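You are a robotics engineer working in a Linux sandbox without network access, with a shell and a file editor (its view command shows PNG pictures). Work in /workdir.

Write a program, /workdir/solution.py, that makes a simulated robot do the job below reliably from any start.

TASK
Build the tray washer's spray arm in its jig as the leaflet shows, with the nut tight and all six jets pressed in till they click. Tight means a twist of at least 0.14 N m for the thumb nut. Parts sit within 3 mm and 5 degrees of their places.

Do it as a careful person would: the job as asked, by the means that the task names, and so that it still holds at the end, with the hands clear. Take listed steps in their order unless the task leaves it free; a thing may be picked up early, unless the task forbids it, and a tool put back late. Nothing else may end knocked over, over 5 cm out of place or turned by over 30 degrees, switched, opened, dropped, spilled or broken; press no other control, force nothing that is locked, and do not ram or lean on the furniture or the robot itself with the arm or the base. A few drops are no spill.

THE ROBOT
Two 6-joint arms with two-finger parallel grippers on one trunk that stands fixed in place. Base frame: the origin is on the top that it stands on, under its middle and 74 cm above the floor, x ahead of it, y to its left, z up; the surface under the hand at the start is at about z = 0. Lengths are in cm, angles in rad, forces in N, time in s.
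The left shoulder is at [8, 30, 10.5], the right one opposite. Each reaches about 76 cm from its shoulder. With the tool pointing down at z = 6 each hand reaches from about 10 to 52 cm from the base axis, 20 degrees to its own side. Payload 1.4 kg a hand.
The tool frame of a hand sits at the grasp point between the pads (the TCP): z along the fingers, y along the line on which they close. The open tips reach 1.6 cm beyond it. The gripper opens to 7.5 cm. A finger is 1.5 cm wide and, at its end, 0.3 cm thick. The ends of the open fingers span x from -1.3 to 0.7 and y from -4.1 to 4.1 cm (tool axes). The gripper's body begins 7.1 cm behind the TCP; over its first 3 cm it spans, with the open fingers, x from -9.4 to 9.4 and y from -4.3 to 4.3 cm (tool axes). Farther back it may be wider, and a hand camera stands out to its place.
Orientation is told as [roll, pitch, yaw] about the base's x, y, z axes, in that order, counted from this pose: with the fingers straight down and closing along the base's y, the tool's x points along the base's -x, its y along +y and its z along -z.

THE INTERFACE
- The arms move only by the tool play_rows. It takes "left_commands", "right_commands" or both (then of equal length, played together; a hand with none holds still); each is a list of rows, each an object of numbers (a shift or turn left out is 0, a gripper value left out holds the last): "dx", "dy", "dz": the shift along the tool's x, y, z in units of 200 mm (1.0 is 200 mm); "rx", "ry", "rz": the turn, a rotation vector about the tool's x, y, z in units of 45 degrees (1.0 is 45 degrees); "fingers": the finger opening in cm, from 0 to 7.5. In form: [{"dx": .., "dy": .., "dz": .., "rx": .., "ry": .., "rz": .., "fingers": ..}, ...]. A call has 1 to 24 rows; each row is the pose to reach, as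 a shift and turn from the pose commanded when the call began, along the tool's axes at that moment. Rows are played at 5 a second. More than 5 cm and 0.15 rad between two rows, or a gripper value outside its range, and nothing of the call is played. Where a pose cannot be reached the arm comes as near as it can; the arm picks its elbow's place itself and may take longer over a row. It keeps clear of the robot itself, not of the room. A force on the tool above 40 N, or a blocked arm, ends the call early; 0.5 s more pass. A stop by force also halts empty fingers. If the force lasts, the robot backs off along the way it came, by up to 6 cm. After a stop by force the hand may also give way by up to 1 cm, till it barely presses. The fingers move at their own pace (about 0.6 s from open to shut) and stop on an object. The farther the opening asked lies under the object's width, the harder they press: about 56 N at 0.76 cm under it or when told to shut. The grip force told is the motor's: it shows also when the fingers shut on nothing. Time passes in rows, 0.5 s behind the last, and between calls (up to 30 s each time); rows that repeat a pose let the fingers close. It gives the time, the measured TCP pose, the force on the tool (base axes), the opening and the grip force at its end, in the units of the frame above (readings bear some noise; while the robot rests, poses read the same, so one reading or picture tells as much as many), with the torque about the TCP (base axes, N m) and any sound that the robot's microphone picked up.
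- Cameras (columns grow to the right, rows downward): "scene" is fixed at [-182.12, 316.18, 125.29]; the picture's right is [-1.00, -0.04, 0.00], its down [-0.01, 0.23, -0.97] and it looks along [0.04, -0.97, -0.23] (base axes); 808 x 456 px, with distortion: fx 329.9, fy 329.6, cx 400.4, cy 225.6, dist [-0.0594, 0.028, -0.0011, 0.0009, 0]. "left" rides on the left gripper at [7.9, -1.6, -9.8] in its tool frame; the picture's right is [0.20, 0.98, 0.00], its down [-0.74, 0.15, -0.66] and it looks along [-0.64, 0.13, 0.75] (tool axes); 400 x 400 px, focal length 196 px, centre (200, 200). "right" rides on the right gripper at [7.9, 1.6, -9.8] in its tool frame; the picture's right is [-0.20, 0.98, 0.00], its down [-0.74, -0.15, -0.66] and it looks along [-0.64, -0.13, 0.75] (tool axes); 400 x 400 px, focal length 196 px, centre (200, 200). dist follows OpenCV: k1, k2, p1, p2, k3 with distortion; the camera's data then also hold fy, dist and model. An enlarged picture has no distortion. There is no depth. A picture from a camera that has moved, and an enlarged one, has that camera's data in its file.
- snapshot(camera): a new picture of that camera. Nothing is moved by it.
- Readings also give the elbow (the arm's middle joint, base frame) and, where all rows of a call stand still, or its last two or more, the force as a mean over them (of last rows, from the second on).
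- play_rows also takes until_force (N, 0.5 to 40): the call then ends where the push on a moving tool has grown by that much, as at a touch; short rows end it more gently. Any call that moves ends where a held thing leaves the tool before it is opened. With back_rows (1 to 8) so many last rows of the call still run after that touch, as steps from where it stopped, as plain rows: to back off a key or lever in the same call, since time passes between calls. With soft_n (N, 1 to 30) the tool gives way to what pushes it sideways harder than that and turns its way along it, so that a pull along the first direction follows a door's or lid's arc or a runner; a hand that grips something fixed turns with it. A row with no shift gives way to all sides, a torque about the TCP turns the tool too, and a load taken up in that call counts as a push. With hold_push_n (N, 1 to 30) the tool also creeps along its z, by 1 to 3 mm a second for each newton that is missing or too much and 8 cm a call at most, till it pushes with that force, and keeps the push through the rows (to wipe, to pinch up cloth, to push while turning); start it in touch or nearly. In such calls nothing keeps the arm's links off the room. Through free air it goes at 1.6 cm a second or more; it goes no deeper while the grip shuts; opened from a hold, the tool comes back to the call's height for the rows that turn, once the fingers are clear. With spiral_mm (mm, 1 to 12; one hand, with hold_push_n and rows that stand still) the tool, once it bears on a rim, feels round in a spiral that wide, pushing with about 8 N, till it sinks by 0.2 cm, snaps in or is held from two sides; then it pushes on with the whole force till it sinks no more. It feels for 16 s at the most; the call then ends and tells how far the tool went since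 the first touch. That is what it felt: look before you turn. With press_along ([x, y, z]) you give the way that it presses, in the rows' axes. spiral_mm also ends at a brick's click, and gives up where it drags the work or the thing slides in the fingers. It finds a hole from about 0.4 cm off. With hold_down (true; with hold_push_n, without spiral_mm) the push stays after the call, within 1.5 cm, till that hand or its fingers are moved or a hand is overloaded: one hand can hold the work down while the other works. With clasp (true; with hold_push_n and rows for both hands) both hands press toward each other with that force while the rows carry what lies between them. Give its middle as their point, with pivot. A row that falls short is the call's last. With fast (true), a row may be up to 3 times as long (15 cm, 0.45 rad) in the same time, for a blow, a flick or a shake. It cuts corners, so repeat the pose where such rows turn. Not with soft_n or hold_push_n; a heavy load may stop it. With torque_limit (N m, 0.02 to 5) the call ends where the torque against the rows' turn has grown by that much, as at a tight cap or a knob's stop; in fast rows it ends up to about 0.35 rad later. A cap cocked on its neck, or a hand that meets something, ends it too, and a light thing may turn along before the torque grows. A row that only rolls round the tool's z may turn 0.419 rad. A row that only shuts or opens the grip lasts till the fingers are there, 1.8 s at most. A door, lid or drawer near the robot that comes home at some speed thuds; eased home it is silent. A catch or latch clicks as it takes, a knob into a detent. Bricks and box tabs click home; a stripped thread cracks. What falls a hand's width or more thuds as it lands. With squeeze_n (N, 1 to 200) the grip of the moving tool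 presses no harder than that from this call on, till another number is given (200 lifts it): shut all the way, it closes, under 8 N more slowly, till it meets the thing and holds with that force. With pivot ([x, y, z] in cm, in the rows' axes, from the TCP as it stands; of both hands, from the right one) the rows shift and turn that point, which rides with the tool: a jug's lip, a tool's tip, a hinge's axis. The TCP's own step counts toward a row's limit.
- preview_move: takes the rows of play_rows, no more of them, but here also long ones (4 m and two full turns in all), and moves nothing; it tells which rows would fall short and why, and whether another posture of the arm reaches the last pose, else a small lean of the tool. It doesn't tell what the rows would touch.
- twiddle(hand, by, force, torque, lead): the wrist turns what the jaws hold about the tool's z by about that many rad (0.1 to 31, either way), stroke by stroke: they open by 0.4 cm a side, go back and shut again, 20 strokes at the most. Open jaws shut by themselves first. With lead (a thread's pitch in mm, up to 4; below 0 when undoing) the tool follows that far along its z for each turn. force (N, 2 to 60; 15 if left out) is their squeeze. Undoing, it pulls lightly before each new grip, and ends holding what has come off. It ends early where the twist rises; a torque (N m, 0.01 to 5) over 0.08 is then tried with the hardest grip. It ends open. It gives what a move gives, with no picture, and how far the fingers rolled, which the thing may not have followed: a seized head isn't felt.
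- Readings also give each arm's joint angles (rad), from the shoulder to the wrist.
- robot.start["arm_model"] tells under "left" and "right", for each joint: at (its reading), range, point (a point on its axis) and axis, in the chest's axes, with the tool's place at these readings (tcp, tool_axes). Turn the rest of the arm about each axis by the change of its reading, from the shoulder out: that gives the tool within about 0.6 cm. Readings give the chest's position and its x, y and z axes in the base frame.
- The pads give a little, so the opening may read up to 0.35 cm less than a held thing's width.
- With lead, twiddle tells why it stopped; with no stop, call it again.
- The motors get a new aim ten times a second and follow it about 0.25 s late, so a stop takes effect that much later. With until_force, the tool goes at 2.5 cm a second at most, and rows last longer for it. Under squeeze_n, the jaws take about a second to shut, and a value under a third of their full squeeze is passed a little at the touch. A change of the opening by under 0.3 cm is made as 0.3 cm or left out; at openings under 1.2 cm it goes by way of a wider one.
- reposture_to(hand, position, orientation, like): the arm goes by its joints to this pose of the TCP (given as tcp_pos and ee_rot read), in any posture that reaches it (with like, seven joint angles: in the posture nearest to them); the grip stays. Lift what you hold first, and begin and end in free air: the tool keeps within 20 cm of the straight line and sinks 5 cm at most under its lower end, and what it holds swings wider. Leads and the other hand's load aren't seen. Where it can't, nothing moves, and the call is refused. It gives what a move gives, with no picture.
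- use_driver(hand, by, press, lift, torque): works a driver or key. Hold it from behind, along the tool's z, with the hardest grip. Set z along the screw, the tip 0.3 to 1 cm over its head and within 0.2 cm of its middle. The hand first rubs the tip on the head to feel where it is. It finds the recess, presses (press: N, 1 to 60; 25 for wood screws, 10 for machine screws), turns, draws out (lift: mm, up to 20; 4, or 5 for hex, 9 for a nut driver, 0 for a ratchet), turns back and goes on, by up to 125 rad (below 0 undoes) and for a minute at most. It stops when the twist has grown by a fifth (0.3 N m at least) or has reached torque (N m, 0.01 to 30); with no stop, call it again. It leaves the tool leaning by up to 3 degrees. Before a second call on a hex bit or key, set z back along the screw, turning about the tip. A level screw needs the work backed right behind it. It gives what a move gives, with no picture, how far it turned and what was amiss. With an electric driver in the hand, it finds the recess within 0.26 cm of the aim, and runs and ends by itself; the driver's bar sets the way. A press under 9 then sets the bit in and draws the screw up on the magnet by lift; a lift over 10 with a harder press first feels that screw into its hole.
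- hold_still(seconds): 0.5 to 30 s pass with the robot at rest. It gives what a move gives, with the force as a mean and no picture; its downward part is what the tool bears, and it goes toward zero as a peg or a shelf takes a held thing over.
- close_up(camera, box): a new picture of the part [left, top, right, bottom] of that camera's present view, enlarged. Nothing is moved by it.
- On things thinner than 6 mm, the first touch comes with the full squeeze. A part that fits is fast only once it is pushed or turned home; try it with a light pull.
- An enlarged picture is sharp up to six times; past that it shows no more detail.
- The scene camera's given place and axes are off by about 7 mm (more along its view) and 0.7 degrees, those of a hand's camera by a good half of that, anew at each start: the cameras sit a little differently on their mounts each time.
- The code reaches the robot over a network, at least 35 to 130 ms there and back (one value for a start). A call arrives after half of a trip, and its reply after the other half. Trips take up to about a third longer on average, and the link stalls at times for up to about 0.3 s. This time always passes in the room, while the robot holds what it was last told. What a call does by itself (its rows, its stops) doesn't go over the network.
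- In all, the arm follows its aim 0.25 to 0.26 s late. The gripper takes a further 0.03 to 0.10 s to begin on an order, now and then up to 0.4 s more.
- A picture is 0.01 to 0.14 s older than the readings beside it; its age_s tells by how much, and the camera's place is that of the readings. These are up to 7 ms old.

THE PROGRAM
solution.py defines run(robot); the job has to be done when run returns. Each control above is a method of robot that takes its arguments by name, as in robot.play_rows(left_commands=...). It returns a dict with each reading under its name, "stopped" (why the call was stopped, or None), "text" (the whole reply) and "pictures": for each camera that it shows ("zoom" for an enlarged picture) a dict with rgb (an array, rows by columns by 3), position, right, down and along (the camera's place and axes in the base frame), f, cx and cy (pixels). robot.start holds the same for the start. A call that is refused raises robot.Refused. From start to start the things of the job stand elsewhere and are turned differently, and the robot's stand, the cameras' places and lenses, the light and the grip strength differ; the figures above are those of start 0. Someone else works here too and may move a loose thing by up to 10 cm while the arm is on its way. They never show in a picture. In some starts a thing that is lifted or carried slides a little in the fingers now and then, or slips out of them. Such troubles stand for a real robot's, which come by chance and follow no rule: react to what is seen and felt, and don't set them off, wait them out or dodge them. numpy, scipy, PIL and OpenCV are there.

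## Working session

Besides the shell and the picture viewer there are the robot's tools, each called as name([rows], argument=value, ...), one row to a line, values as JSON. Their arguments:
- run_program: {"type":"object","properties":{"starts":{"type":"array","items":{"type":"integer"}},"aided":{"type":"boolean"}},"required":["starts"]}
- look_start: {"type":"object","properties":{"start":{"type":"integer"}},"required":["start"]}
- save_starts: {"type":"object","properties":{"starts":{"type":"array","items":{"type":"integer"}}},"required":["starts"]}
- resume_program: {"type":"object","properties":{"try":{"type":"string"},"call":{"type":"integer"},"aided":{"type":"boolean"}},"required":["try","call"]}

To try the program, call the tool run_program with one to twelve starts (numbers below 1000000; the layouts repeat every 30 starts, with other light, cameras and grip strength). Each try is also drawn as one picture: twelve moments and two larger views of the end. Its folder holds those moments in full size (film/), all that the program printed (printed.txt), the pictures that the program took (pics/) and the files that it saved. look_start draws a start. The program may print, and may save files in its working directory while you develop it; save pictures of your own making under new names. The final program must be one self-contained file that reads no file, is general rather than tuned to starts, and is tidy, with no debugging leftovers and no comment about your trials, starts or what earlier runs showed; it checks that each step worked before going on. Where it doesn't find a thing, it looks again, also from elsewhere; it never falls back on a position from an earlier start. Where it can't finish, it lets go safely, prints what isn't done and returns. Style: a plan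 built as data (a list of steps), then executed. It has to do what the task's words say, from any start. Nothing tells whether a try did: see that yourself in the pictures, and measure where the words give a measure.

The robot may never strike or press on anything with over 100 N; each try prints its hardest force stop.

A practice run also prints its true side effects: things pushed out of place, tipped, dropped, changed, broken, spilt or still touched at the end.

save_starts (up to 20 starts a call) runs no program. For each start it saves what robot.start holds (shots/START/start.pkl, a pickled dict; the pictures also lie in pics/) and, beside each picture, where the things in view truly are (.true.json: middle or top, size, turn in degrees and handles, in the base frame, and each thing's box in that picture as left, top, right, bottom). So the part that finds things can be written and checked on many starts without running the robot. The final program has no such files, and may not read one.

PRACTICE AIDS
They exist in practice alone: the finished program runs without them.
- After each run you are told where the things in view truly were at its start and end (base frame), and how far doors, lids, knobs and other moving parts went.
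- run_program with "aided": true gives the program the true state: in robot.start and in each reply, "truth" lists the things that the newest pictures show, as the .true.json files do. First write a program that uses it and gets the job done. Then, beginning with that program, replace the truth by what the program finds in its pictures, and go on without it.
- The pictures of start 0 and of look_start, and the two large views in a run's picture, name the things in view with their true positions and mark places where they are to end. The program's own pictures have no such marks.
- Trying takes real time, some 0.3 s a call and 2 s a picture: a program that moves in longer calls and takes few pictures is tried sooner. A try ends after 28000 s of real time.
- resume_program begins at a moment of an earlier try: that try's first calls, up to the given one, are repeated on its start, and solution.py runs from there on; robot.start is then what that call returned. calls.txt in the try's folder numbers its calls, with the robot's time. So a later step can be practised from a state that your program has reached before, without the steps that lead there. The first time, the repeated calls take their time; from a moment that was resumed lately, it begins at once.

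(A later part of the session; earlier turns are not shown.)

```bash
cd /workdir; ls; wc -l src/*
```

```text
dev
pics
runs
shots
solution.py
src
start0
   173 src/a_geometry.py
   118 src/b_models.py
   257 src/c_estimation.py
   253 src/d_pictures.py
   390 src/e_finding.py
   328 src/f_planning.py
   174 src/g_moving.py
   293 src/h_handling.py
   184 src/i_job.py
  2170 total
```

```bash
cd /workdir; cat src/a_geometry.py src/b_models.py
```

```text
"""Builds the tray washer's spray arm in its jig, in the order of the leaflet.

The arms' readings are off by some degrees, so nothing is done by the readings alone: models of
the parts are fitted to the hand cameras' pictures, and one Kalman filter estimates the poses of
the things together with the errors of both arms.  Lengths are in cm, angles in rad.
"""
import collections
import functools
import itertools

import cv2
import numpy as np
from scipy.spatial import ConvexHull

# ------------------------------------------------------------------------------------------------
# Poses (4 x 4 matrices) and shapes
# ------------------------------------------------------------------------------------------------

X, Y, Z = np.eye(3)
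PI = np.pi
inv = np.linalg.inv
norm = np.linalg.norm


def pose(position=(0, 0, 0), rotation=np.eye(3)):
    T = np.eye(4)
    T[:3, :3], T[:3, 3] = rotation, position
    return T


def shift(x=0.0, y=0.0, z=0.0):
    return pose((x, y, z))


def turn(vector):
    return pose(rotation=cv2.Rodrigues(np.asarray(vector, float))[0])


def nudge(six):
    """The pose with this shift and this rotation vector."""
    return pose(six[:3], turn(six[3:])[:3, :3])


def six(T):
    """Shift and rotation vector of a pose."""
    R = T[:3, :3]
    sine = np.array([R[2, 1] - R[1, 2], R[0, 2] - R[2, 0], R[1, 0] - R[0, 1]]) / 2
    if np.trace(R) > 2.99:
        return np.r_[T[:3, 3], sine * (1 + sine @ sine / 6)]
    return np.r_[T[:3, 3], cv2.Rodrigues(R)[0].ravel()]


def between(A, B, part):
    return A @ nudge(part * six(inv(A) @ B))


def carry(T, points):
    return np.asarray(points) @ T[:3, :3].T + T[:3, 3]


def unit(v):
    return v / np.maximum(norm(v, axis=-1, keepdims=True), 1e-12)


def squared(matrix):
    """The rotation nearest to a matrix."""
    u, _, v = np.linalg.svd(matrix)
    return u @ v


def ramp(value, low, high):
    return np.clip((value - low) / (high - low), 0, 1)


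def swing(a, b):
    """The least turn that takes direction a to direction b."""
    axis = np.cross(a, b)
    if norm(axis) < 1e-9:
        axis = np.cross(a, X + 0.3 * Y + 0.1 * Z)
    return turn(unit(axis) * np.arctan2(norm(np.cross(a, b)), np.dot(a, b)))


def circle(radius, x=0.0, y=0.0, z=0.0, corners=32):
    a = np.arange(corners) * 2 * PI / corners
    return np.c_[x + radius * np.cos(a), y + radius * np.sin(a), np.full(corners, z)]


def lathe(*profile, corners=32):
    """A round body about z, from (radius, height) pairs."""
    return np.array([circle(r, z=z, corners=corners) for r, z in profile])


def stack(*sections):
    """A body of rectangular sections (x0, x1, y0, y1, z)."""
    return np.array([[(x0, y0, z), (x1, y0, z), (x1, y1, z), (x0, y1, z)]
                     for x0, x1, y0, y1, z in sections], float)


def block(length, width, z0, z1, x=0.0):
    return stack(*[(x - length / 2, x + length / 2, -width / 2, width / 2, z) for z in (z0, z1)])


class Shape:
    """A rigid thing: convex solids, and points along its edges with the two faces that meet there.

    bodies are arrays of sections; rims are (outline, outward direction) of dark openings; visible
    tells the points at which an edge stands out in pictures."""

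    def __init__(self, bodies, rims=(), step=0.15, visible=lambda x, y, z: True):
        self.solids, edges = [], []
        for body in bodies:
            edges += self._edges(body)
            slabs = [np.vstack(pair) for pair in zip(body, body[1:])]
            self.solids += [s for s in slabs if np.linalg.svd(s - s.mean(0))[1][2] > 1e-6]
        for outline, out in rims:
            out = np.tile(np.asarray(out, float), (len(outline), 1))
            edges.append((outline, np.roll(outline, -1, 0), out, out, np.ones(len(outline), bool)))
        a, b, left, right, rim = (np.concatenate(column) for column in zip(*edges))
        count = np.ceil(norm(b - a, axis=1) / step - 0.01).astype(int)
        which = np.repeat(np.arange(len(a)), count)
        part = np.concatenate([(np.arange(n) + 0.5) / n for n in count if n])
        self.points = a[which] + part[:, None] * (b - a)[which]
        self.tangents = unit(b - a)[which]
        self.lengths = norm(b - a, axis=1)[which] / count[which]
        self.left, self.right, self.rim = left[which], right[which], rim[which]
        self.sharp = np.sum(self.left * self.right, axis=1) < 0.85
        self.outward = unit(self.left + self.right)
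        self.visible = visible(*self.points.T)
        planes = [np.unique(ConvexHull(s).equations.round(7), axis=0) for s in self.solids]
        self.planes = np.vstack(planes)
        self.first = np.cumsum([0] + [len(p) for p in planes[:-1]])
        self.corners = np.vstack(self.solids)
        self.middle = (self.corners.min(0) + self.corners.max(0)) / 2
        self.half = self.corners.max(0) - self.middle
        self.radius = norm(self.corners - self.middle, axis=1).max()

    @staticmethod
    def _edges(body):
        ends = [np.tile(section.mean(0), (1, len(section), 1)) for section in body[[0, -1]]]
        here = np.concatenate([ends[0], body, ends[1]])
        ahead = np.roll(here, -1, 1)
        faces = np.cross(ahead[1:] - here[:-1], here[1:] - ahead[:-1])
        if np.sum(faces * (here[1:] + ahead[:-1])) < 0:
            return Shape._edges(body[:, ::-1])
        faces = unit(faces)
        around = here[1:-1], ahead[1:-1], faces[1:], faces[:-1]
        along = here[1:-2], here[2:-1], np.roll(faces, 1, 1)[1:-1], faces[1:-1]
        return [tuple(part.reshape(-1, 3) for part in edge) + (np.zeros(edge[0].size // 3, bool),)
                for edge in (around, along)]

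    def distance(self, points):
        """How far points lie outside the shape, at the least; below 0 inside."""
        heights = points @ self.planes[:, :3].T + self.planes[:, 3]
        return np.maximum.reduceat(heights, self.first, axis=1).min(1)

    def hides(self, points, eye, margin):
        """Which points the shape, grown by a margin, hides from the eye."""
        a = points @ self.planes[:, :3].T + self.planes[:, 3] - margin
        b = self.planes[:, :3] @ eye + self.planes[:, 3] - margin
        t = a / np.where(a == b, 1e-12, a - b)
        enter = np.maximum.reduceat(np.where(a > 0, np.where(b > 0, 2, t), 0), self.first, axis=1)
        leave = np.minimum.reduceat(np.where((a <= 0) & (b > 0), t, 1), self.first, axis=1)
        return (enter < leave).any(1)

    def seen_from(self, eye):
        """The edge points that show from the eye, and which of them lie on an outline."""
        ray = unit(eye - self.points)
        left, right = np.sum(ray * self.left, axis=1), np.sum(ray * self.right, axis=1)
        outline = (left > 0) != (right > 0)
        crease = (self.sharp | self.rim) & (np.minimum(left, right) > 0.15)
        index = np.flatnonzero((outline | crease) & self.visible)
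        index = index[~self.hides(self.points[index], eye, -0.02)]
        return index, outline[index]


# ------------------------------------------------------------------------------------------------
# The things of the job and the gripper
# ------------------------------------------------------------------------------------------------

LYING = turn(Y * PI / 2)            # takes a body about z to one about x
PLATE, SEAT, TUBE_SIDE, TUBE_END = 1.2, 3.8, 2.6, 18.0
HOLES = {"blue jet": (-10.5, -5.5, 5.5, 10.5), "red jet": (-16.2, 16.2)}
JETS = {"blue jet": dict(tip=0.3, stem=0.44, length=0.9, radius=0.955, body=1.3, cap=0.56),
        "red jet": dict(tip=0.435, stem=0.575, length=1.8, radius=1.1, body=1.3, cap=0.69)}
JET_HEIGHT = 1.8                    # from a jet's shoulder to its top
PLUG, HEAD = 3.3, 1.5               # lengths of a stopper's two parts
TIP = 1.35                          # the fingers' ends on the tool's z
PAD = np.array([-0.05, 0, TIP - 0.55])          # the point of the pads that a grasp aims with


def jet_shape(tip, stem, length, radius, body, cap):
    return Shape([lathe((tip, -length), (stem, 0.19 - length), (stem, 0), (radius, 0),
                        (radius, body), (cap, JET_HEIGHT), corners=24)],
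                 [(circle(0.21, z=JET_HEIGHT, corners=12), Z)])


def stopper_shape():
    sections = [(0.905, 1.27, -HEAD), (0.905, 1.27, 0), (0.94, 0.955, 0), (0.94, 0.955, PLUG - 0.3),
                (0.79, 0.78, PLUG)]
    body = stack(*[(-h, h, -w, w, z) for h, w, z in sections])
    return Shape([carry(LYING, body)], [(circle(0.66, x=1.88, z=0.94), Z)])


def tube_shape():
    half = TUBE_SIDE / 2
    holes = [(0, 0.85)] + [(x, JETS[k]["stem"] + 0.035) for k in HOLES for x in HOLES[k]]
    rims = [(circle(r, x=x, z=TUBE_SIDE, corners=24), Z) for x, r in holes]
    for end in (-1, 1):
        bore = block(1.98, 1.98, 0, 1)[0]
        rims.append((carry(shift(end * TUBE_END, 0, half) @ LYING, bore), end * X))
    return Shape([block(2 * TUBE_END, TUBE_SIDE, 0, TUBE_SIDE)], rims, step=0.25)


def jig_shape():
    wall = stack((1.86, 2.45, -1.845, 1.845, PLATE), (1.86, 2.45, -1.845, 1.845, 1.81),
                 (2.11, 2.45, -1.845, 1.845, 2.19))
    seat = stack((12.8, 13.97, -1.37, 1.37, PLATE), (12.8, 13.97, -1.37, 1.37, SEAT - 0.02))
    ear = stack((12.8, 13.97, 1.37, 2.05, PLATE), (12.8, 13.97, 1.37, 2.05, 4.71),
                (12.8, 13.97, 1.775, 2.05, 5.31))
    end = [seat, ear, ear * [1, -1, 1], block(2.28, 2.35, 0, 0.42, x=15.95)]
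    bodies = [block(29.61, 7.87, 0, PLATE)] + [carry(turn(Z * k * PI / 2), wall) for k in range(4)]
    bodies += [carry(turn(Z * k * PI), body) for k in range(2) for body in end]
    return Shape(bodies, step=0.25, visible=lambda x, y, z: z > 0.2)


# Sections of a finger: way back from its end, x of both edges, y of the pad at both, thickness.
FINGER = np.array([(0.0, 0.7, -0.52, 0, 0, 0.285), (2.725, 0.71, -2.83, 0.04, 0.07, 0.77),
                   (5.1, 0.75, -4.97, 0.1, 0.235, 1.73), (7.04, 0.88, -9.3, 0.35, 0.67, 2.4),
                   (8.05, 0.88, -9.3, 0.35, 0.67, 2.4)])


@functools.lru_cache(maxsize=64)
def gripper_shape(gap):
    """Both fingers at an opening."""
    finger = np.array([[(far, pad_far, -back), (near, pad, -back), (near, outer, -back),
                        (far, outer, -back)] for back, near, far, pad, pad_far, outer in FINGER])
    finger += [0, gap / 2, TIP]
    return Shape([finger, finger * [1, -1, 1]], step=0.25, visible=lambda x, y, z: z > -6.3)


def gripper_points(camera):
    """Points on the shut gripper, the way each moves as it opens, and the spare room it needs."""
    finger = []
    for back in (0, 0.35, 0.8, 1.3, 2, 2.7, 3.5, 4.3, 5.1, 6, 7):
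        near, far, pad, _, outer = (np.interp(back, FINGER[:, 0], column) for column in FINGER.T[1:])
        finger += [(x, y, TIP - back) for x in np.linspace(far, near, 3 + int(back))
                   for y in (pad, outer)]
    finger = np.array(finger)
    palm = [(x, y, z) for x in np.linspace(-9.4, 1.3, 7) for y in np.linspace(-5.6, 5.6, 7)
            for z in (-6.6, -10.0) if z > -7 or abs(y) > 5 or abs(x + 4.05) > 5]
    lens = carry(camera, list(itertools.product((-1.4, 0, 1.4), (-1.4, 0, 1.4), (-2.2, 0.3))))
    rest = np.vstack([palm, circle(4, -4.4, 0, -13, 12), lens])
    points = np.vstack([finger, finger * [1, -1, 1], rest])
    opening = np.repeat([Y / 2, -Y / 2, 0 * Y], [len(finger), len(finger), len(rest)], axis=0)
    return points, opening, 0.03 * (TIP - points[:, 2])


PALM = Shape([stack((-9.4, 1.3, -5.6, 5.6, -11.0), (-9.4, 1.3, -5.6, 5.6, -6.6))], step=1.0)
SITE = Shape([block(43, 8.6, -1, 9)], step=4.0)     # the room that the work in the jig takes

SHAPES = {
    "jig": jig_shape(),
    "tube": tube_shape(),
    "axle": Shape([block(3.54, 3.54, 0, 1.34),
                   lathe((0.8, 1.34), (0.8, 5.0), (0.645, 5.3), (0.395, 5.3), (0.395, 6.62),
                         (0.295, 6.8), corners=24)]),
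    "ring": Shape([lathe((1.64, 0), (1.7, 0.06), (1.7, 1.14), (1.64, 1.2))],
                  [(circle(0.85, z=1.2), Z)]),
    "nut": Shape([lathe((0.87, 0), (0.87, 0.53), (1.52, 0.53), (1.52, 1.52), (1.45, 1.6))],
                 [(circle(0.437, z=1.6, corners=16), Z)]),
    "stopper": stopper_shape(),
    "holder": Shape([block(15.2, 10, 0, 2.4)], step=0.4),
    "leaflet": Shape([stack((-9.65, 9.65, -21, 21, 0), (5.3, 5.9, -21, 21, 26.5))], step=1.0,
                     visible=lambda x, y, z: x < -9.5 + 0.565 * z),
    "pole": Shape([lathe((5.8, 0), (5.8, 4.5), corners=16), lathe((4.5, 4.5), (4.5, 45), corners=8)],
                  step=1.0),
    "foot": Shape([block(7.6, 20.4, 0, 2.1), lathe((4.6, 2.1), (4.6, 15), corners=8)], step=1.0),
    **{kind: jet_shape(**size) for kind, size in JETS.items()},
}
COLOURS = {"axle": "yellow", "stopper": "yellow", "blue jet": "blue", "red jet": "red",
           "ring": "white", "nut": "black"}
COUNTS = {"axle": 1, "ring": 1, "nut": 1, "stopper": 2, "blue jet": 4, "red jet": 2}
YAWS = {kind: np.arange(count) * PI / 12 for kind, count in
        {"axle": 6, "ring": 1, "nut": 1, "stopper": 24, "blue jet": 24, "red jet": 24}.items()}
RESTING = {"stopper": shift(z=0.94),
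           **{kind: shift(-0.6, 0, size["radius"]) @ LYING for kind, size in JETS.items()}}


def resting(kind, x, y, yaw, z=0.0):
    """The pose of a thing that lies on a level top."""
    return shift(x, y, z) @ turn(Z * yaw) @ RESTING.get(kind, np.eye(4))
```

```bash
cd /workdir; cat src/c_estimation.py
```

```text
# ------------------------------------------------------------------------------------------------
# Kinematics and estimation
# ------------------------------------------------------------------------------------------------

def rotations(axis, angles):
    K = np.cross(np.eye(3), axis)
    angles = np.asarray(angles)[..., None, None]
    return np.eye(3) + np.sin(angles) * K + (1 - np.cos(angles)) * (K @ K)


def angle_about(axis, a, b):
    """The turn about an axis that takes a toward b."""
    return np.arctan2(np.cross(a, b) @ axis, np.sum(a * b, -1) - (a @ axis) * (b @ axis))


class Chain:
    """The kinematics of an arm, for one posture or many at once."""

    USED = [0, 1, 3, 4, 5, 6]
    STIFFNESS = np.array([8000, 8000, 8000, 1000, 1000, 1000])      # of the motors, in N cm / rad

    def __init__(self, model, chest):
        self.at, self.range, point, axis = (np.array(model[key], float)[self.USED]
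                                            for key in ("at", "range", "point", "axis"))
        self.point, self.axis = carry(chest, point), unit(axis) @ chest[:3, :3].T
        self.tool = chest @ pose(model["tcp"], squared(np.array(model["tool_axes"]).T))
        self.wrist = self.point[5] + self.axis[5] * (self.axis[5] @ (self.point[4] - self.point[5]))
        self.wrist_in_tool = inv(self.tool) @ np.r_[self.wrist, 1]

    def hinge(self, joint, angles):
        T = np.zeros(np.shape(angles) + (4, 4))
        T[..., :3, :3] = rotations(self.axis[joint], angles)
        T[..., :3, 3] = self.point[joint] - T[..., :3, :3] @ self.point[joint]
        T[..., 3, 3] = 1
        return T

    def links(self, q):
        hinges = [self.hinge(j, q[..., j] - self.at[j]) for j in range(6)]
        return list(itertools.accumulate(hinges, np.matmul))

    def forward(self, q):
        return self.links(q)[-1] @ self.tool

    def inverse(self, T):
        """The joint angles with the elbow up; nan where the arm is too short."""
        point, axis, across = self.point, self.axis, self.axis[1]
        x0, z0 = self.tool[:3, 0], self.tool[:3, 2]
        wrist = (T @ self.wrist_in_tool)[..., :3]
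        base = angle_about(axis[0], self.wrist - point[0], wrist - point[0])
        T = self.hinge(0, -base) @ T
        x, z, wrist = T[..., :3, 0], T[..., :3, 2], (T @ self.wrist_in_tool)[..., :3]
        sign = np.sign(across @ np.cross(axis[4], z0))
        side = np.arcsin(np.clip(sign * z @ across, -1, 1)) - np.arcsin(sign * z0 @ across)
        pitch = angle_about(across, rotations(axis[4], side) @ z0, z)
        reach = wrist + rotations(across, pitch) @ (point[3] - self.wrist) - point[1]
        upper, lower = point[2] - point[1], point[3] - point[2]
        cosine = (np.sum(reach ** 2, -1) - upper @ upper - lower @ lower) / (
            2 * norm(upper) * norm(lower))
        elbow = np.arccos(np.where(abs(cosine) < 1, cosine, np.nan))
        elbow = elbow - angle_about(across, upper, lower)
        shoulder = angle_about(across, upper + rotations(across, elbow) @ lower, reach)
        back = rotations(axis[4], -side) @ rotations(across, -pitch)
        roll = angle_about(axis[5], x0, (back @ x[..., None])[..., 0])
        return self.at + np.stack([base, shoulder, elbow, pitch - shoulder - elbow, side, roll], -1)

    def lead(self, q, force):
        """How far the motors' aims must lead the joints for the pads to push with a force."""
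        tools = self.forward(q[..., None, :] + 1e-4 * np.eye(7, 6, -1))
        work = (tools @ np.r_[PAD, 1])[..., :3] @ force
        return (work[..., 1:] - work[..., :1]) / 1e-4 / self.STIFFNESS

    def room(self, q):
        """How far the joints are from their nearest limit."""
        room = np.minimum(q - self.range[:, 0], self.range[:, 1] - q)
        room[..., 2] -= 0.35
        return np.nan_to_num(room.min(-1), nan=-1.0)


class Estimate:
    """A pose, or six joint errors, with a block in the belief's covariance."""

    def __init__(self, belief, value, spread):
        self.belief, self.value = belief, value
        self.index = len(belief.covariance) + np.arange(6)
        belief.covariance = np.pad(belief.covariance, (0, 6))
        belief.estimates.append(self)
        self.loosen(spread)

    def correct(self, step):
        self.value = self.value + step if self.value.ndim == 1 else self.value @ nudge(step)

    def loosen(self, spread, axes=np.eye(3)):
        """Adds doubt: standard deviations along and about these axes."""
        root = np.kron(np.eye(2), axes) * spread
        self.belief.covariance[np.ix_(self.index, self.index)] += root @ root.T

    def fade(self, kept):
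        """Keeps only a part of each error."""
        self.belief.covariance[self.index] *= np.reshape(kept, (-1, 1))
        self.belief.covariance[:, self.index] *= kept


class Belief:
    """An iterated Kalman filter over all estimates."""

    def __init__(self):
        self.estimates, self.covariance = [], np.zeros((0, 0))

    @staticmethod
    def slopes(function, estimates):
        value, columns = function(), []
        for estimate in estimates:
            kept = estimate.value
            for step in 1e-4 * np.eye(6):
                estimate.correct(step)
                columns.append((function() - value) / 1e-4)
                estimate.value = kept
        return value, np.array(columns).T, np.concatenate([e.index for e in estimates])

    def doubt(self, relation, estimates):
        """The covariance of a pose that depends on some estimates."""
        back = inv(relation())
        _, J, index = self.slopes(lambda: six(back @ relation()), estimates)
        return J @ self.covariance[np.ix_(index, index)] @ J.T

    def recast(self, estimate, relation, estimates):
        """Makes an estimate the pose that depends on some estimates, with their errors."""
        value = relation()
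        _, J, index = self.slopes(lambda: six(inv(value) @ relation()), estimates)
        rows = J @ self.covariance[index]
        rows[:, estimate.index] = rows[:, index] @ J.T
        self.covariance[estimate.index], self.covariance[:, estimate.index] = rows, rows.T
        estimate.value = value

    def absorb(self, residuals, estimates, widths=(np.inf, np.inf)):
        """Takes in residuals that should be 0 with variance 1; one round for each outlier width."""
        P, total = self.covariance, np.zeros(len(self.covariance))
        for width in widths:
            r, J, index = self.slopes(residuals, estimates)
            weighed = J.T / (1 + (r / width) ** 2) ** 2
            information = weighed @ J
            gain = P[:, index] @ inv(np.eye(len(index)) + information @ P[np.ix_(index, index)])
            step = gain @ weighed @ (J @ total[index] - r) - total
            total += step
            for estimate in self.estimates:
                estimate.correct(step[estimate.index])
        P = P - gain @ information @ P[index]
        self.covariance = (P + P.T) / 2


class Thing(Estimate):
    """A thing in the room; its estimate is in the base frame, or in that of the holding hand."""

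    def __init__(self, belief, kind, place, spread):
        super().__init__(belief, place, np.zeros(6))
        self.kind, self.shape = kind, SHAPES[kind]
        self.hand, self.grasp, self.seat = None, None, None
        self.inspected, self.setbacks, self.tried = False, 0, []
        self.put(place, spread)

    def put(self, place, spread):
        """Starts the estimate anew."""
        self.value = place
        self.fade(np.zeros(6))
        self.stir(spread)

    def stir(self, spread):
        """Adds doubt along and about the axes of the frame that the estimate is in."""
        self.loosen(spread, self.value[:3, :3].T)

    def pass_to(self, hand):
        """Takes the estimate into the frame of a hand, or with None back to the base frame."""
        self.belief.recast(self, lambda: inv(hand.pose) @ self.pose if hand else self.pose,
                           (hand or self.hand).estimates + [self])
        self.hand = hand

    @property
    def pose(self):
        return self.hand.pose @ self.value if self.hand else self.value

    @property
    def middle(self):
        return carry(self.pose, self.shape.middle)

    @property
    def corners(self):
        return carry(self.pose, self.shape.corners)


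def camera_pose(data):
    return pose(data["position"], squared(np.array([data[k] for k in ("right", "down", "along")]).T))


class Arm:
    """The readings of one arm, and the estimates of their errors."""

    PLAY = 0.0023                   # how far the base joint may trail its motor
    DRIFT = np.array([0.002, 0.003, 0.003, 0.003, 0.003, 0.003])    # errors that vary with posture

    def __init__(self, belief, start, name):
        self.name, self.side, self.play = name, 1 if name == "left" else -1, 0.0
        chest = pose(start["chest position"], np.array(start["chest axes"]).T)
        self.chain = Chain(start["arm_model"][name], chest)
        self.joints = self.aim = self.drift_joints = self.chain.at
        self.way_out = None         # a free pose to go back to while the hand is close to things
        self.note(start)
        self.told_mount = inv(self.read) @ camera_pose(start["pictures"][name])
        self.mount = Estimate(belief, self.told_mount, (0.3, 0.3, 0.7, 0.006, 0.006, 0.006))
        self.offset = Estimate(belief, np.zeros(6), (0.012, 0.018, 0.018, 0.055, 0.055, 0.055))
        self.foot = pose(self.chain.point[0])
        self.stand = Estimate(belief, self.foot, (3, 3, 1.5, 0.01, 0.02, 1e-4))
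        self.drift = Estimate(belief, np.zeros(6), self.DRIFT)
        self.estimates = [self.stand, self.offset, self.drift, self.mount]
        self.body = gripper_points(self.told_mount)
        self.cast = np.zeros(3, np.float32)
        self.anchor(belief)

    def anchor(self, belief):
        """Uses that the fingertips lie within some millimetres of where they are read."""
        belief.absorb(lambda: (self.pose - self.read)[:3, 3] / 0.5, self.estimates)

    def note(self, reply):
        """Takes over the readings of a reply."""
        roll, pitch, yaw = reply[self.name + "_ee_rot"]
        self.read = (pose(reply[self.name + "_tcp_pos"]) @ turn(Z * yaw) @ turn(Y * pitch)
                     @ turn(X * roll) @ turn(Y * PI))
        coarse = np.array(reply[self.name + "_joint angles"])[Chain.USED]
        fine = self.chain.inverse(self.read)
        joints = fine if abs(fine - coarse).max() < 0.03 else coarse
        self.play = np.clip(self.play - joints[0] + self.joints[0], -self.PLAY, self.PLAY)
        self.joints = joints
        self.gap, self.grip = reply[self.name + "_finger_gap"], reply[self.name + "_finger_force"]
        self.force, self.torque = (np.array(reply[self.name + key]) for key in ("_force", "_ft_torque"))

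    def wander(self, joints):
        """Forgets of the drift as much as the way to this posture calls for."""
        way = abs(joints - self.drift_joints)
        kept = np.exp(-way / 0.15 - way.max() / 0.6)
        self.drift.value, self.drift_joints = self.drift.value * kept, joints
        self.drift.fade(kept)
        self.drift.loosen(self.DRIFT * np.sqrt(1 - kept ** 2))

    def pose_at(self, joints, play=0.0):
        """Where the tool truly is at these joint readings."""
        joints = joints + self.offset.value + self.drift.value + play * np.eye(6)[0]
        return self.stand.value @ inv(self.foot) @ self.chain.forward(joints)

    def joints_for(self, poses):
        """The joint readings at which the tool truly has these poses."""
        joints = self.chain.inverse(self.foot @ inv(self.stand.value) @ poses)
        return joints - self.offset.value - self.drift.value

    @property
    def pose(self):
        return self.pose_at(self.joints, self.play)
```

```bash
cd /workdir; cat src/d_pictures.py
```

```text
# ------------------------------------------------------------------------------------------------
# Pictures, and fitting shapes to their edges
# ------------------------------------------------------------------------------------------------

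def belongs(tones, colour):
    """How far tones (log brightness, log red to green, log blue to green) are of a colour."""
    red, blue = tones[..., 1], tones[..., 2]
    if colour == "red":
        return ramp(red, 0.3, 0.6) * ramp(blue + 0.5 * red, -0.1, 0.2)
    if colour == "blue":
        return ramp(blue, 0.18, 0.36)
    if colour == "yellow":
        return ramp(-blue - 0.5 * abs(red), 0.15, 0.4)
    return ramp(red, -0.24, -0.12)


def sample(image, pixels):
    pixels = pixels.astype(np.float32)
    flat = pixels.reshape(len(pixels), -1, 2)
    found = cv2.remap(image, flat, None, cv2.INTER_LINEAR, borderMode=cv2.BORDER_REPLICATE)
    return found.reshape(pixels.shape[:-1] + image.shape[2:])


class Picture:
    """A picture of a hand's camera, with the arm's state at that moment."""

    def __init__(self, arm, data):
        self.arm, self.gap, self.play = arm, arm.gap, arm.play
        self.joints = arm.chain.inverse(camera_pose(data) @ inv(arm.told_mount))
        self.rgb, self.f = np.ascontiguousarray(data["rgb"]), data["f"]
        self.centre, self.size = np.array([data["cx"], data["cy"]]) - 0.5, len(self.rgb)
        self.levels, self.enlarged = {}, self.f > 0.6 * self.size

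    @property
    def camera(self):
        return self.arm.pose_at(self.joints, self.play) @ self.arm.mount.value

    def tones(self, level):
        if level not in self.levels:
            logs = np.log(cv2.GaussianBlur(self.rgb.astype(np.float32), (0, 0), 0.65 * level) + 8)
            red, green, blue = cv2.split(logs)
            tones = cv2.merge([(red + green + blue) / 3, red - green, blue - green])
            self.levels[level] = tones - self.arm.cast
        return self.levels[level]

    def table_tones(self):
        tones = self.tones(2)[:self.size // 2].reshape(-1, 3)
        table = (tones[:, 1] < -0.15) & (abs(tones[:, 2]) < 0.2)
        return np.median(tones[table] if table.any() else tones, axis=0)

    def shows(self, colour):
        """For each pixel, how far it is of a colour."""
        share = belongs(self.tones(1), colour)
        if colour in ("white", "black"):
            brighter = self.tones(1)[..., 0] - self.table_tones()[0]
            share = share * ramp(brighter if colour == "white" else -brighter, 0.2, 0.45)
            for other in ("red", "blue", "yellow"):
                share = share * (1 - belongs(self.tones(1), other))
        return share

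    def project(self, points):
        """Pixels of points in the camera's frame."""
        return points[..., :2] / np.maximum(points[..., 2:], 0.5) * self.f + self.centre

    def rays(self, pixels):
        return np.c_[(pixels - self.centre) / self.f, np.ones(len(pixels))]

    def ground(self, pixel, height):
        """The point at this height that a pixel shows."""
        camera = self.camera
        ray = camera[:3, :3] @ self.rays(pixel[None])[0]
        return camera[:3, 3] + ray * (height - camera[2, 3]) / min(ray[2], -0.05)

    def inside(self, pixels, margin=0):
        return (pixels.min(-1) >= margin) & (pixels.max(-1) <= self.size - 1 - margin)

    def gripper(self):
        """The gripper's shapes with their poses in the camera's frame."""
        T = inv(self.arm.mount.value)
        return [(gripper_shape(self.gap), T), (PALM, T)]

    def cover(self, shapes, grow=0):
        """The pixels that these (shape, pose in the camera's frame) cover."""
        mask = np.zeros((self.size, self.size), np.uint8)
        for shape, T in shapes:
            for solid in shape.solids:
                corners = carry(T, solid)
                if corners[:, 2].max() > 1:
                    hull = cv2.convexHull(np.round(self.project(corners)).astype(np.int32))
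                    cv2.fillConvexPoly(mask, hull, 1)
        return cv2.dilate(mask, np.ones((2 * grow + 1,) * 2)) > 0

    def best_overlap(self, signs, shape, T, reach):
        """The greatest sum of signs under a shape's outline, and the shift that gives it."""
        cover, reach = self.cover([(shape, T)]).astype(np.uint8), int(reach) + 1
        x, y, width, height = cv2.boundingRect(cover)
        if width == 0:
            return 0.0, np.zeros(2)
        window = np.pad(signs, reach)[y:y + height + 2 * reach, x:x + width + 2 * reach]
        sums = cv2.matchTemplate(window, cover[y:y + height, x:x + width].astype(np.float32),
                                 cv2.TM_CCORR)
        _, best, _, step = cv2.minMaxLoc(sums)
        return best, np.array(step, float) - reach

    def room(self):
        """The pixels that show the room and not the gripper."""
        mask = ~self.cover(self.gripper(), 5)
        mask[max(0, int(self.centre[1] + 0.53 * self.f)):] = False
        return mask


class Edges:
    """The edges of a shape that should show in a picture, at one pose in the camera's frame."""

    def __init__(self, picture, shape, colour, T, blockers):
        self.picture, self.colour = picture, colour
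        index, outline = shape.seen_from(inv(T)[:3, 3])
        points = carry(T, shape.points[index])
        keep = picture.inside(picture.project(points), 3) & (points[:, 2] > 2)
        for other, place in blockers:
            back = inv(place)
            keep[keep] = ~other.hides(carry(back, points[keep]), back[:3, 3], 0.06)
        self.index, self.outline, self.points = index[keep], outline[keep], points[keep]
        self.place(shape, T)

    def place(self, shape, T):
        picture, index, R = self.picture, self.index, T[:3, :3]
        points = self.points = carry(T, shape.points[index])
        self.pixels, self.scale = picture.project(points), picture.f / points[:, 2]
        slope = np.concatenate([np.tile(np.eye(2), (len(index), 1, 1)),
                                -points[:, :2, None] / points[:, 2:, None]], axis=2)
        slope = self.scale[:, None, None] * slope @ R
        along = (slope @ shape.tangents[index, :, None])[..., 0]
        normals = unit(along[:, ::-1] * [-1, 1])
        out = np.sum(normals * (slope @ shape.outward[index, :, None])[..., 0], axis=1)
        self.normals = normals * np.where(out < 0, -1, 1)[:, None]
        self.lengths = shape.lengths[index] * norm(along, axis=1)
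        self.motion = np.concatenate([slope, np.cross(shape.points[index, None], slope)], axis=2)
        self.slopes = (self.normals[:, None] @ self.motion)[:, 0]
        self.weights = np.minimum(self.lengths / 8, 1) * np.where(self.outline, 1, 0.6)

    def fitness(self, inner, outer, outline):
        """How well the tones on both sides of an edge suit the shape's colour."""
        fitness = belongs(inner, self.colour)
        if self.colour in ("red", "blue", "yellow"):
            fitness = fitness * (1 - 0.85 * belongs(outer, self.colour))
        return np.where(outline, 0.15 + 0.85 * fitness, 0.7)

    def sweep(self, doubt):
        """Tries poses along the three main ways of the doubt; gives the best step, its level of
        detail, and steps along the other ways that matter."""
        root = np.linalg.cholesky(doubt + 1e-10 * np.eye(6))
        moves = self.slopes @ root
        spread, ways = np.linalg.eigh(moves.T * self.weights @ moves / self.weights.sum())
        spread, ways = np.sqrt(abs(spread[::-1])), ways[:, ::-1]
        for level in (1, 2, 4, 8):
            counts = np.round(2.5 * spread[:3] / level)
            if np.prod(2 * counts + 1) < 2500 and spread[3] < 2 * level:
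                break
        counts = np.minimum(counts, (20, 15, 3))
        grid = np.array(list(itertools.product(*[np.arange(-n, n + 1) for n in counts])))
        grid = grid * np.maximum(level / spread[:3], 2.5 / (counts + 1))
        steps = grid @ (root @ ways[:, :3]).T
        some = slice(None, None, 1 + len(self.index) // 130)
        pixels = self.pixels[some, None] + steps @ self.motion[some].transpose(0, 2, 1)
        across = 1.3 * level * self.normals[some, None]
        inner, outer = (sample(self.picture.tones(level), pixels + s * across) for s in (-1, 1))
        strength = np.tanh(norm(inner - outer, axis=-1) / 0.3)
        strength *= self.fitness(inner, outer, self.outline[some, None])
        weights = self.weights[some] / self.weights[some].sum()
        scores = weights @ strength - 0.008 * np.sum(grid ** 2, axis=1)
        return steps[scores.argmax()], level, 1.6 * (root @ ways).T[2:][spread[2:] > 0.8]

    def search(self, level, reach=4):
        """For each point, the way along its normal to the likeliest edge, and a weight."""
        steps = np.arange(-reach - 2, reach + 3)
        line = self.pixels[:, None] + level * steps[:, None] * self.normals[:, None]
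        aside = 1.5 * level * self.normals[:, None, ::-1] * [-1, 1]
        tones = sum(sample(self.picture.tones(level), line + s * aside) for s in (-1, 0, 1)) / 3
        change = norm(tones[:, 2:] - tones[:, :-2], axis=-1)
        before, here, after = change[:, :-2], change[:, 1:-1], change[:, 2:]
        strength = np.tanh(here / 0.2) * (here >= before) * (here > after) * (here > 0.035)
        strength *= self.fitness(tones[:, :-4], tones[:, 4:], self.outline[:, None])
        best = (strength * np.exp(-1.2 * (steps[2:-2] / reach) ** 2)).argmax(1)
        before, here, after, strength = (a[np.arange(len(best)), best]
                                         for a in (before, here, after, strength))
        between_pixels = 0.5 * (before - after) / np.minimum(before - 2 * here + after, -1e-6)
        return level * (best - reach + np.clip(between_pixels, -0.5, 0.5)), strength


class Fit:
    """A shape fitted to a picture, starting from a pose in the camera's frame and its covariance.

    quality is the share of the expected edges that was found, evidence their length in pixels."""

    def __init__(self, picture, shape, colour, prior, doubt, blockers, start=np.zeros(6)):
        self.pose, self.quality, self.evidence, self.strain = prior @ nudge(start), 0.0, 0.0, 0.0
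        edges = Edges(picture, shape, colour, self.pose, blockers)
        self.expected = edges.lengths.sum()
        if self.expected < 30:
            return
        step, first, self.untried = edges.sweep(doubt)
        self.pose = self.pose @ nudge(step)
        stiffness = inv(doubt + 1e-10 * np.eye(6))
        for level in [k for k in (8, 4, 2) if k <= max(first, 2)] + [1, 1]:
            edges = Edges(picture, shape, colour, self.pose, blockers)
            if edges.lengths.sum() < 30:
                return
            for reach in (4, 3):
                ways, strength = edges.search(level, reach)
                J, step, astray = edges.slopes, np.zeros(6), six(inv(prior) @ self.pose)
                for width in (4, 2, 1.2):
                    misses = ways - J @ step
                    weights = strength * edges.weights / (0.5 * level) ** 2
                    weights = weights / (1 + (misses / (width * level)) ** 2) ** 2
                    self.information = J.T * weights @ J
                    step = np.linalg.solve(self.information + stiffness,
                                           J.T @ (weights * ways) - stiffness @ astray)
                self.pose = self.pose @ nudge(step)
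                edges.place(shape, self.pose)
        misses = ways - J @ step
        self.pull = J.T @ (weights * misses)
        found = ramp(strength, 0.1, 0.4) / (1 + (misses / (0.8 + 0.02 * edges.scale)) ** 4)
        self.quality = found @ edges.weights / edges.weights.sum()
        self.evidence = found @ edges.lengths
        self.strain = (astray + step) @ stiffness @ (astray + step)
        self.size = norm(edges.points.std(0))
        self.sight = inv(self.pose) @ np.r_[edges.points.mean(0), 1], inv(self.pose)[:3, 3]

    @classmethod
    def best(cls, *problem):
        """The best of the fits that start from the prior and from poses round it."""
        fits = [cls(*problem)]
        if fits[0].quality:
            fits += [cls(*problem, sign * step) for step in fits[0].untried for sign in (-1, 1)]
        return max(fits, key=lambda fit: fit.quality - 0.001 * fit.strain)

    def residuals(self):
        """A function of the true pose that is zero if the fit is right, with the model's errors
        allowed for."""
        middle, eye = self.sight[0][:3], self.sight[1]
        ray = (middle - eye) * 0.02 / (1.5 + self.size)
        floor = np.diag([0.015 ** 2] * 3 + [(0.001 + 0.01 / self.size) ** 2] * 3)
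        floor[:3, :3] += np.outer(ray, ray)
        lever = np.eye(6)
        lever[:3, 3:] = np.cross(np.eye(3), middle)
        soften = inv(np.eye(6) + self.information @ lever @ floor @ lever.T)
        values, vectors = np.linalg.eigh(soften @ self.information)
        values = np.sqrt(np.maximum(values, 1e-6))
        aim, back = vectors.T @ soften @ self.pull / values, inv(self.pose)
        return lambda T: values * (vectors.T @ six(back @ T)) - aim
```

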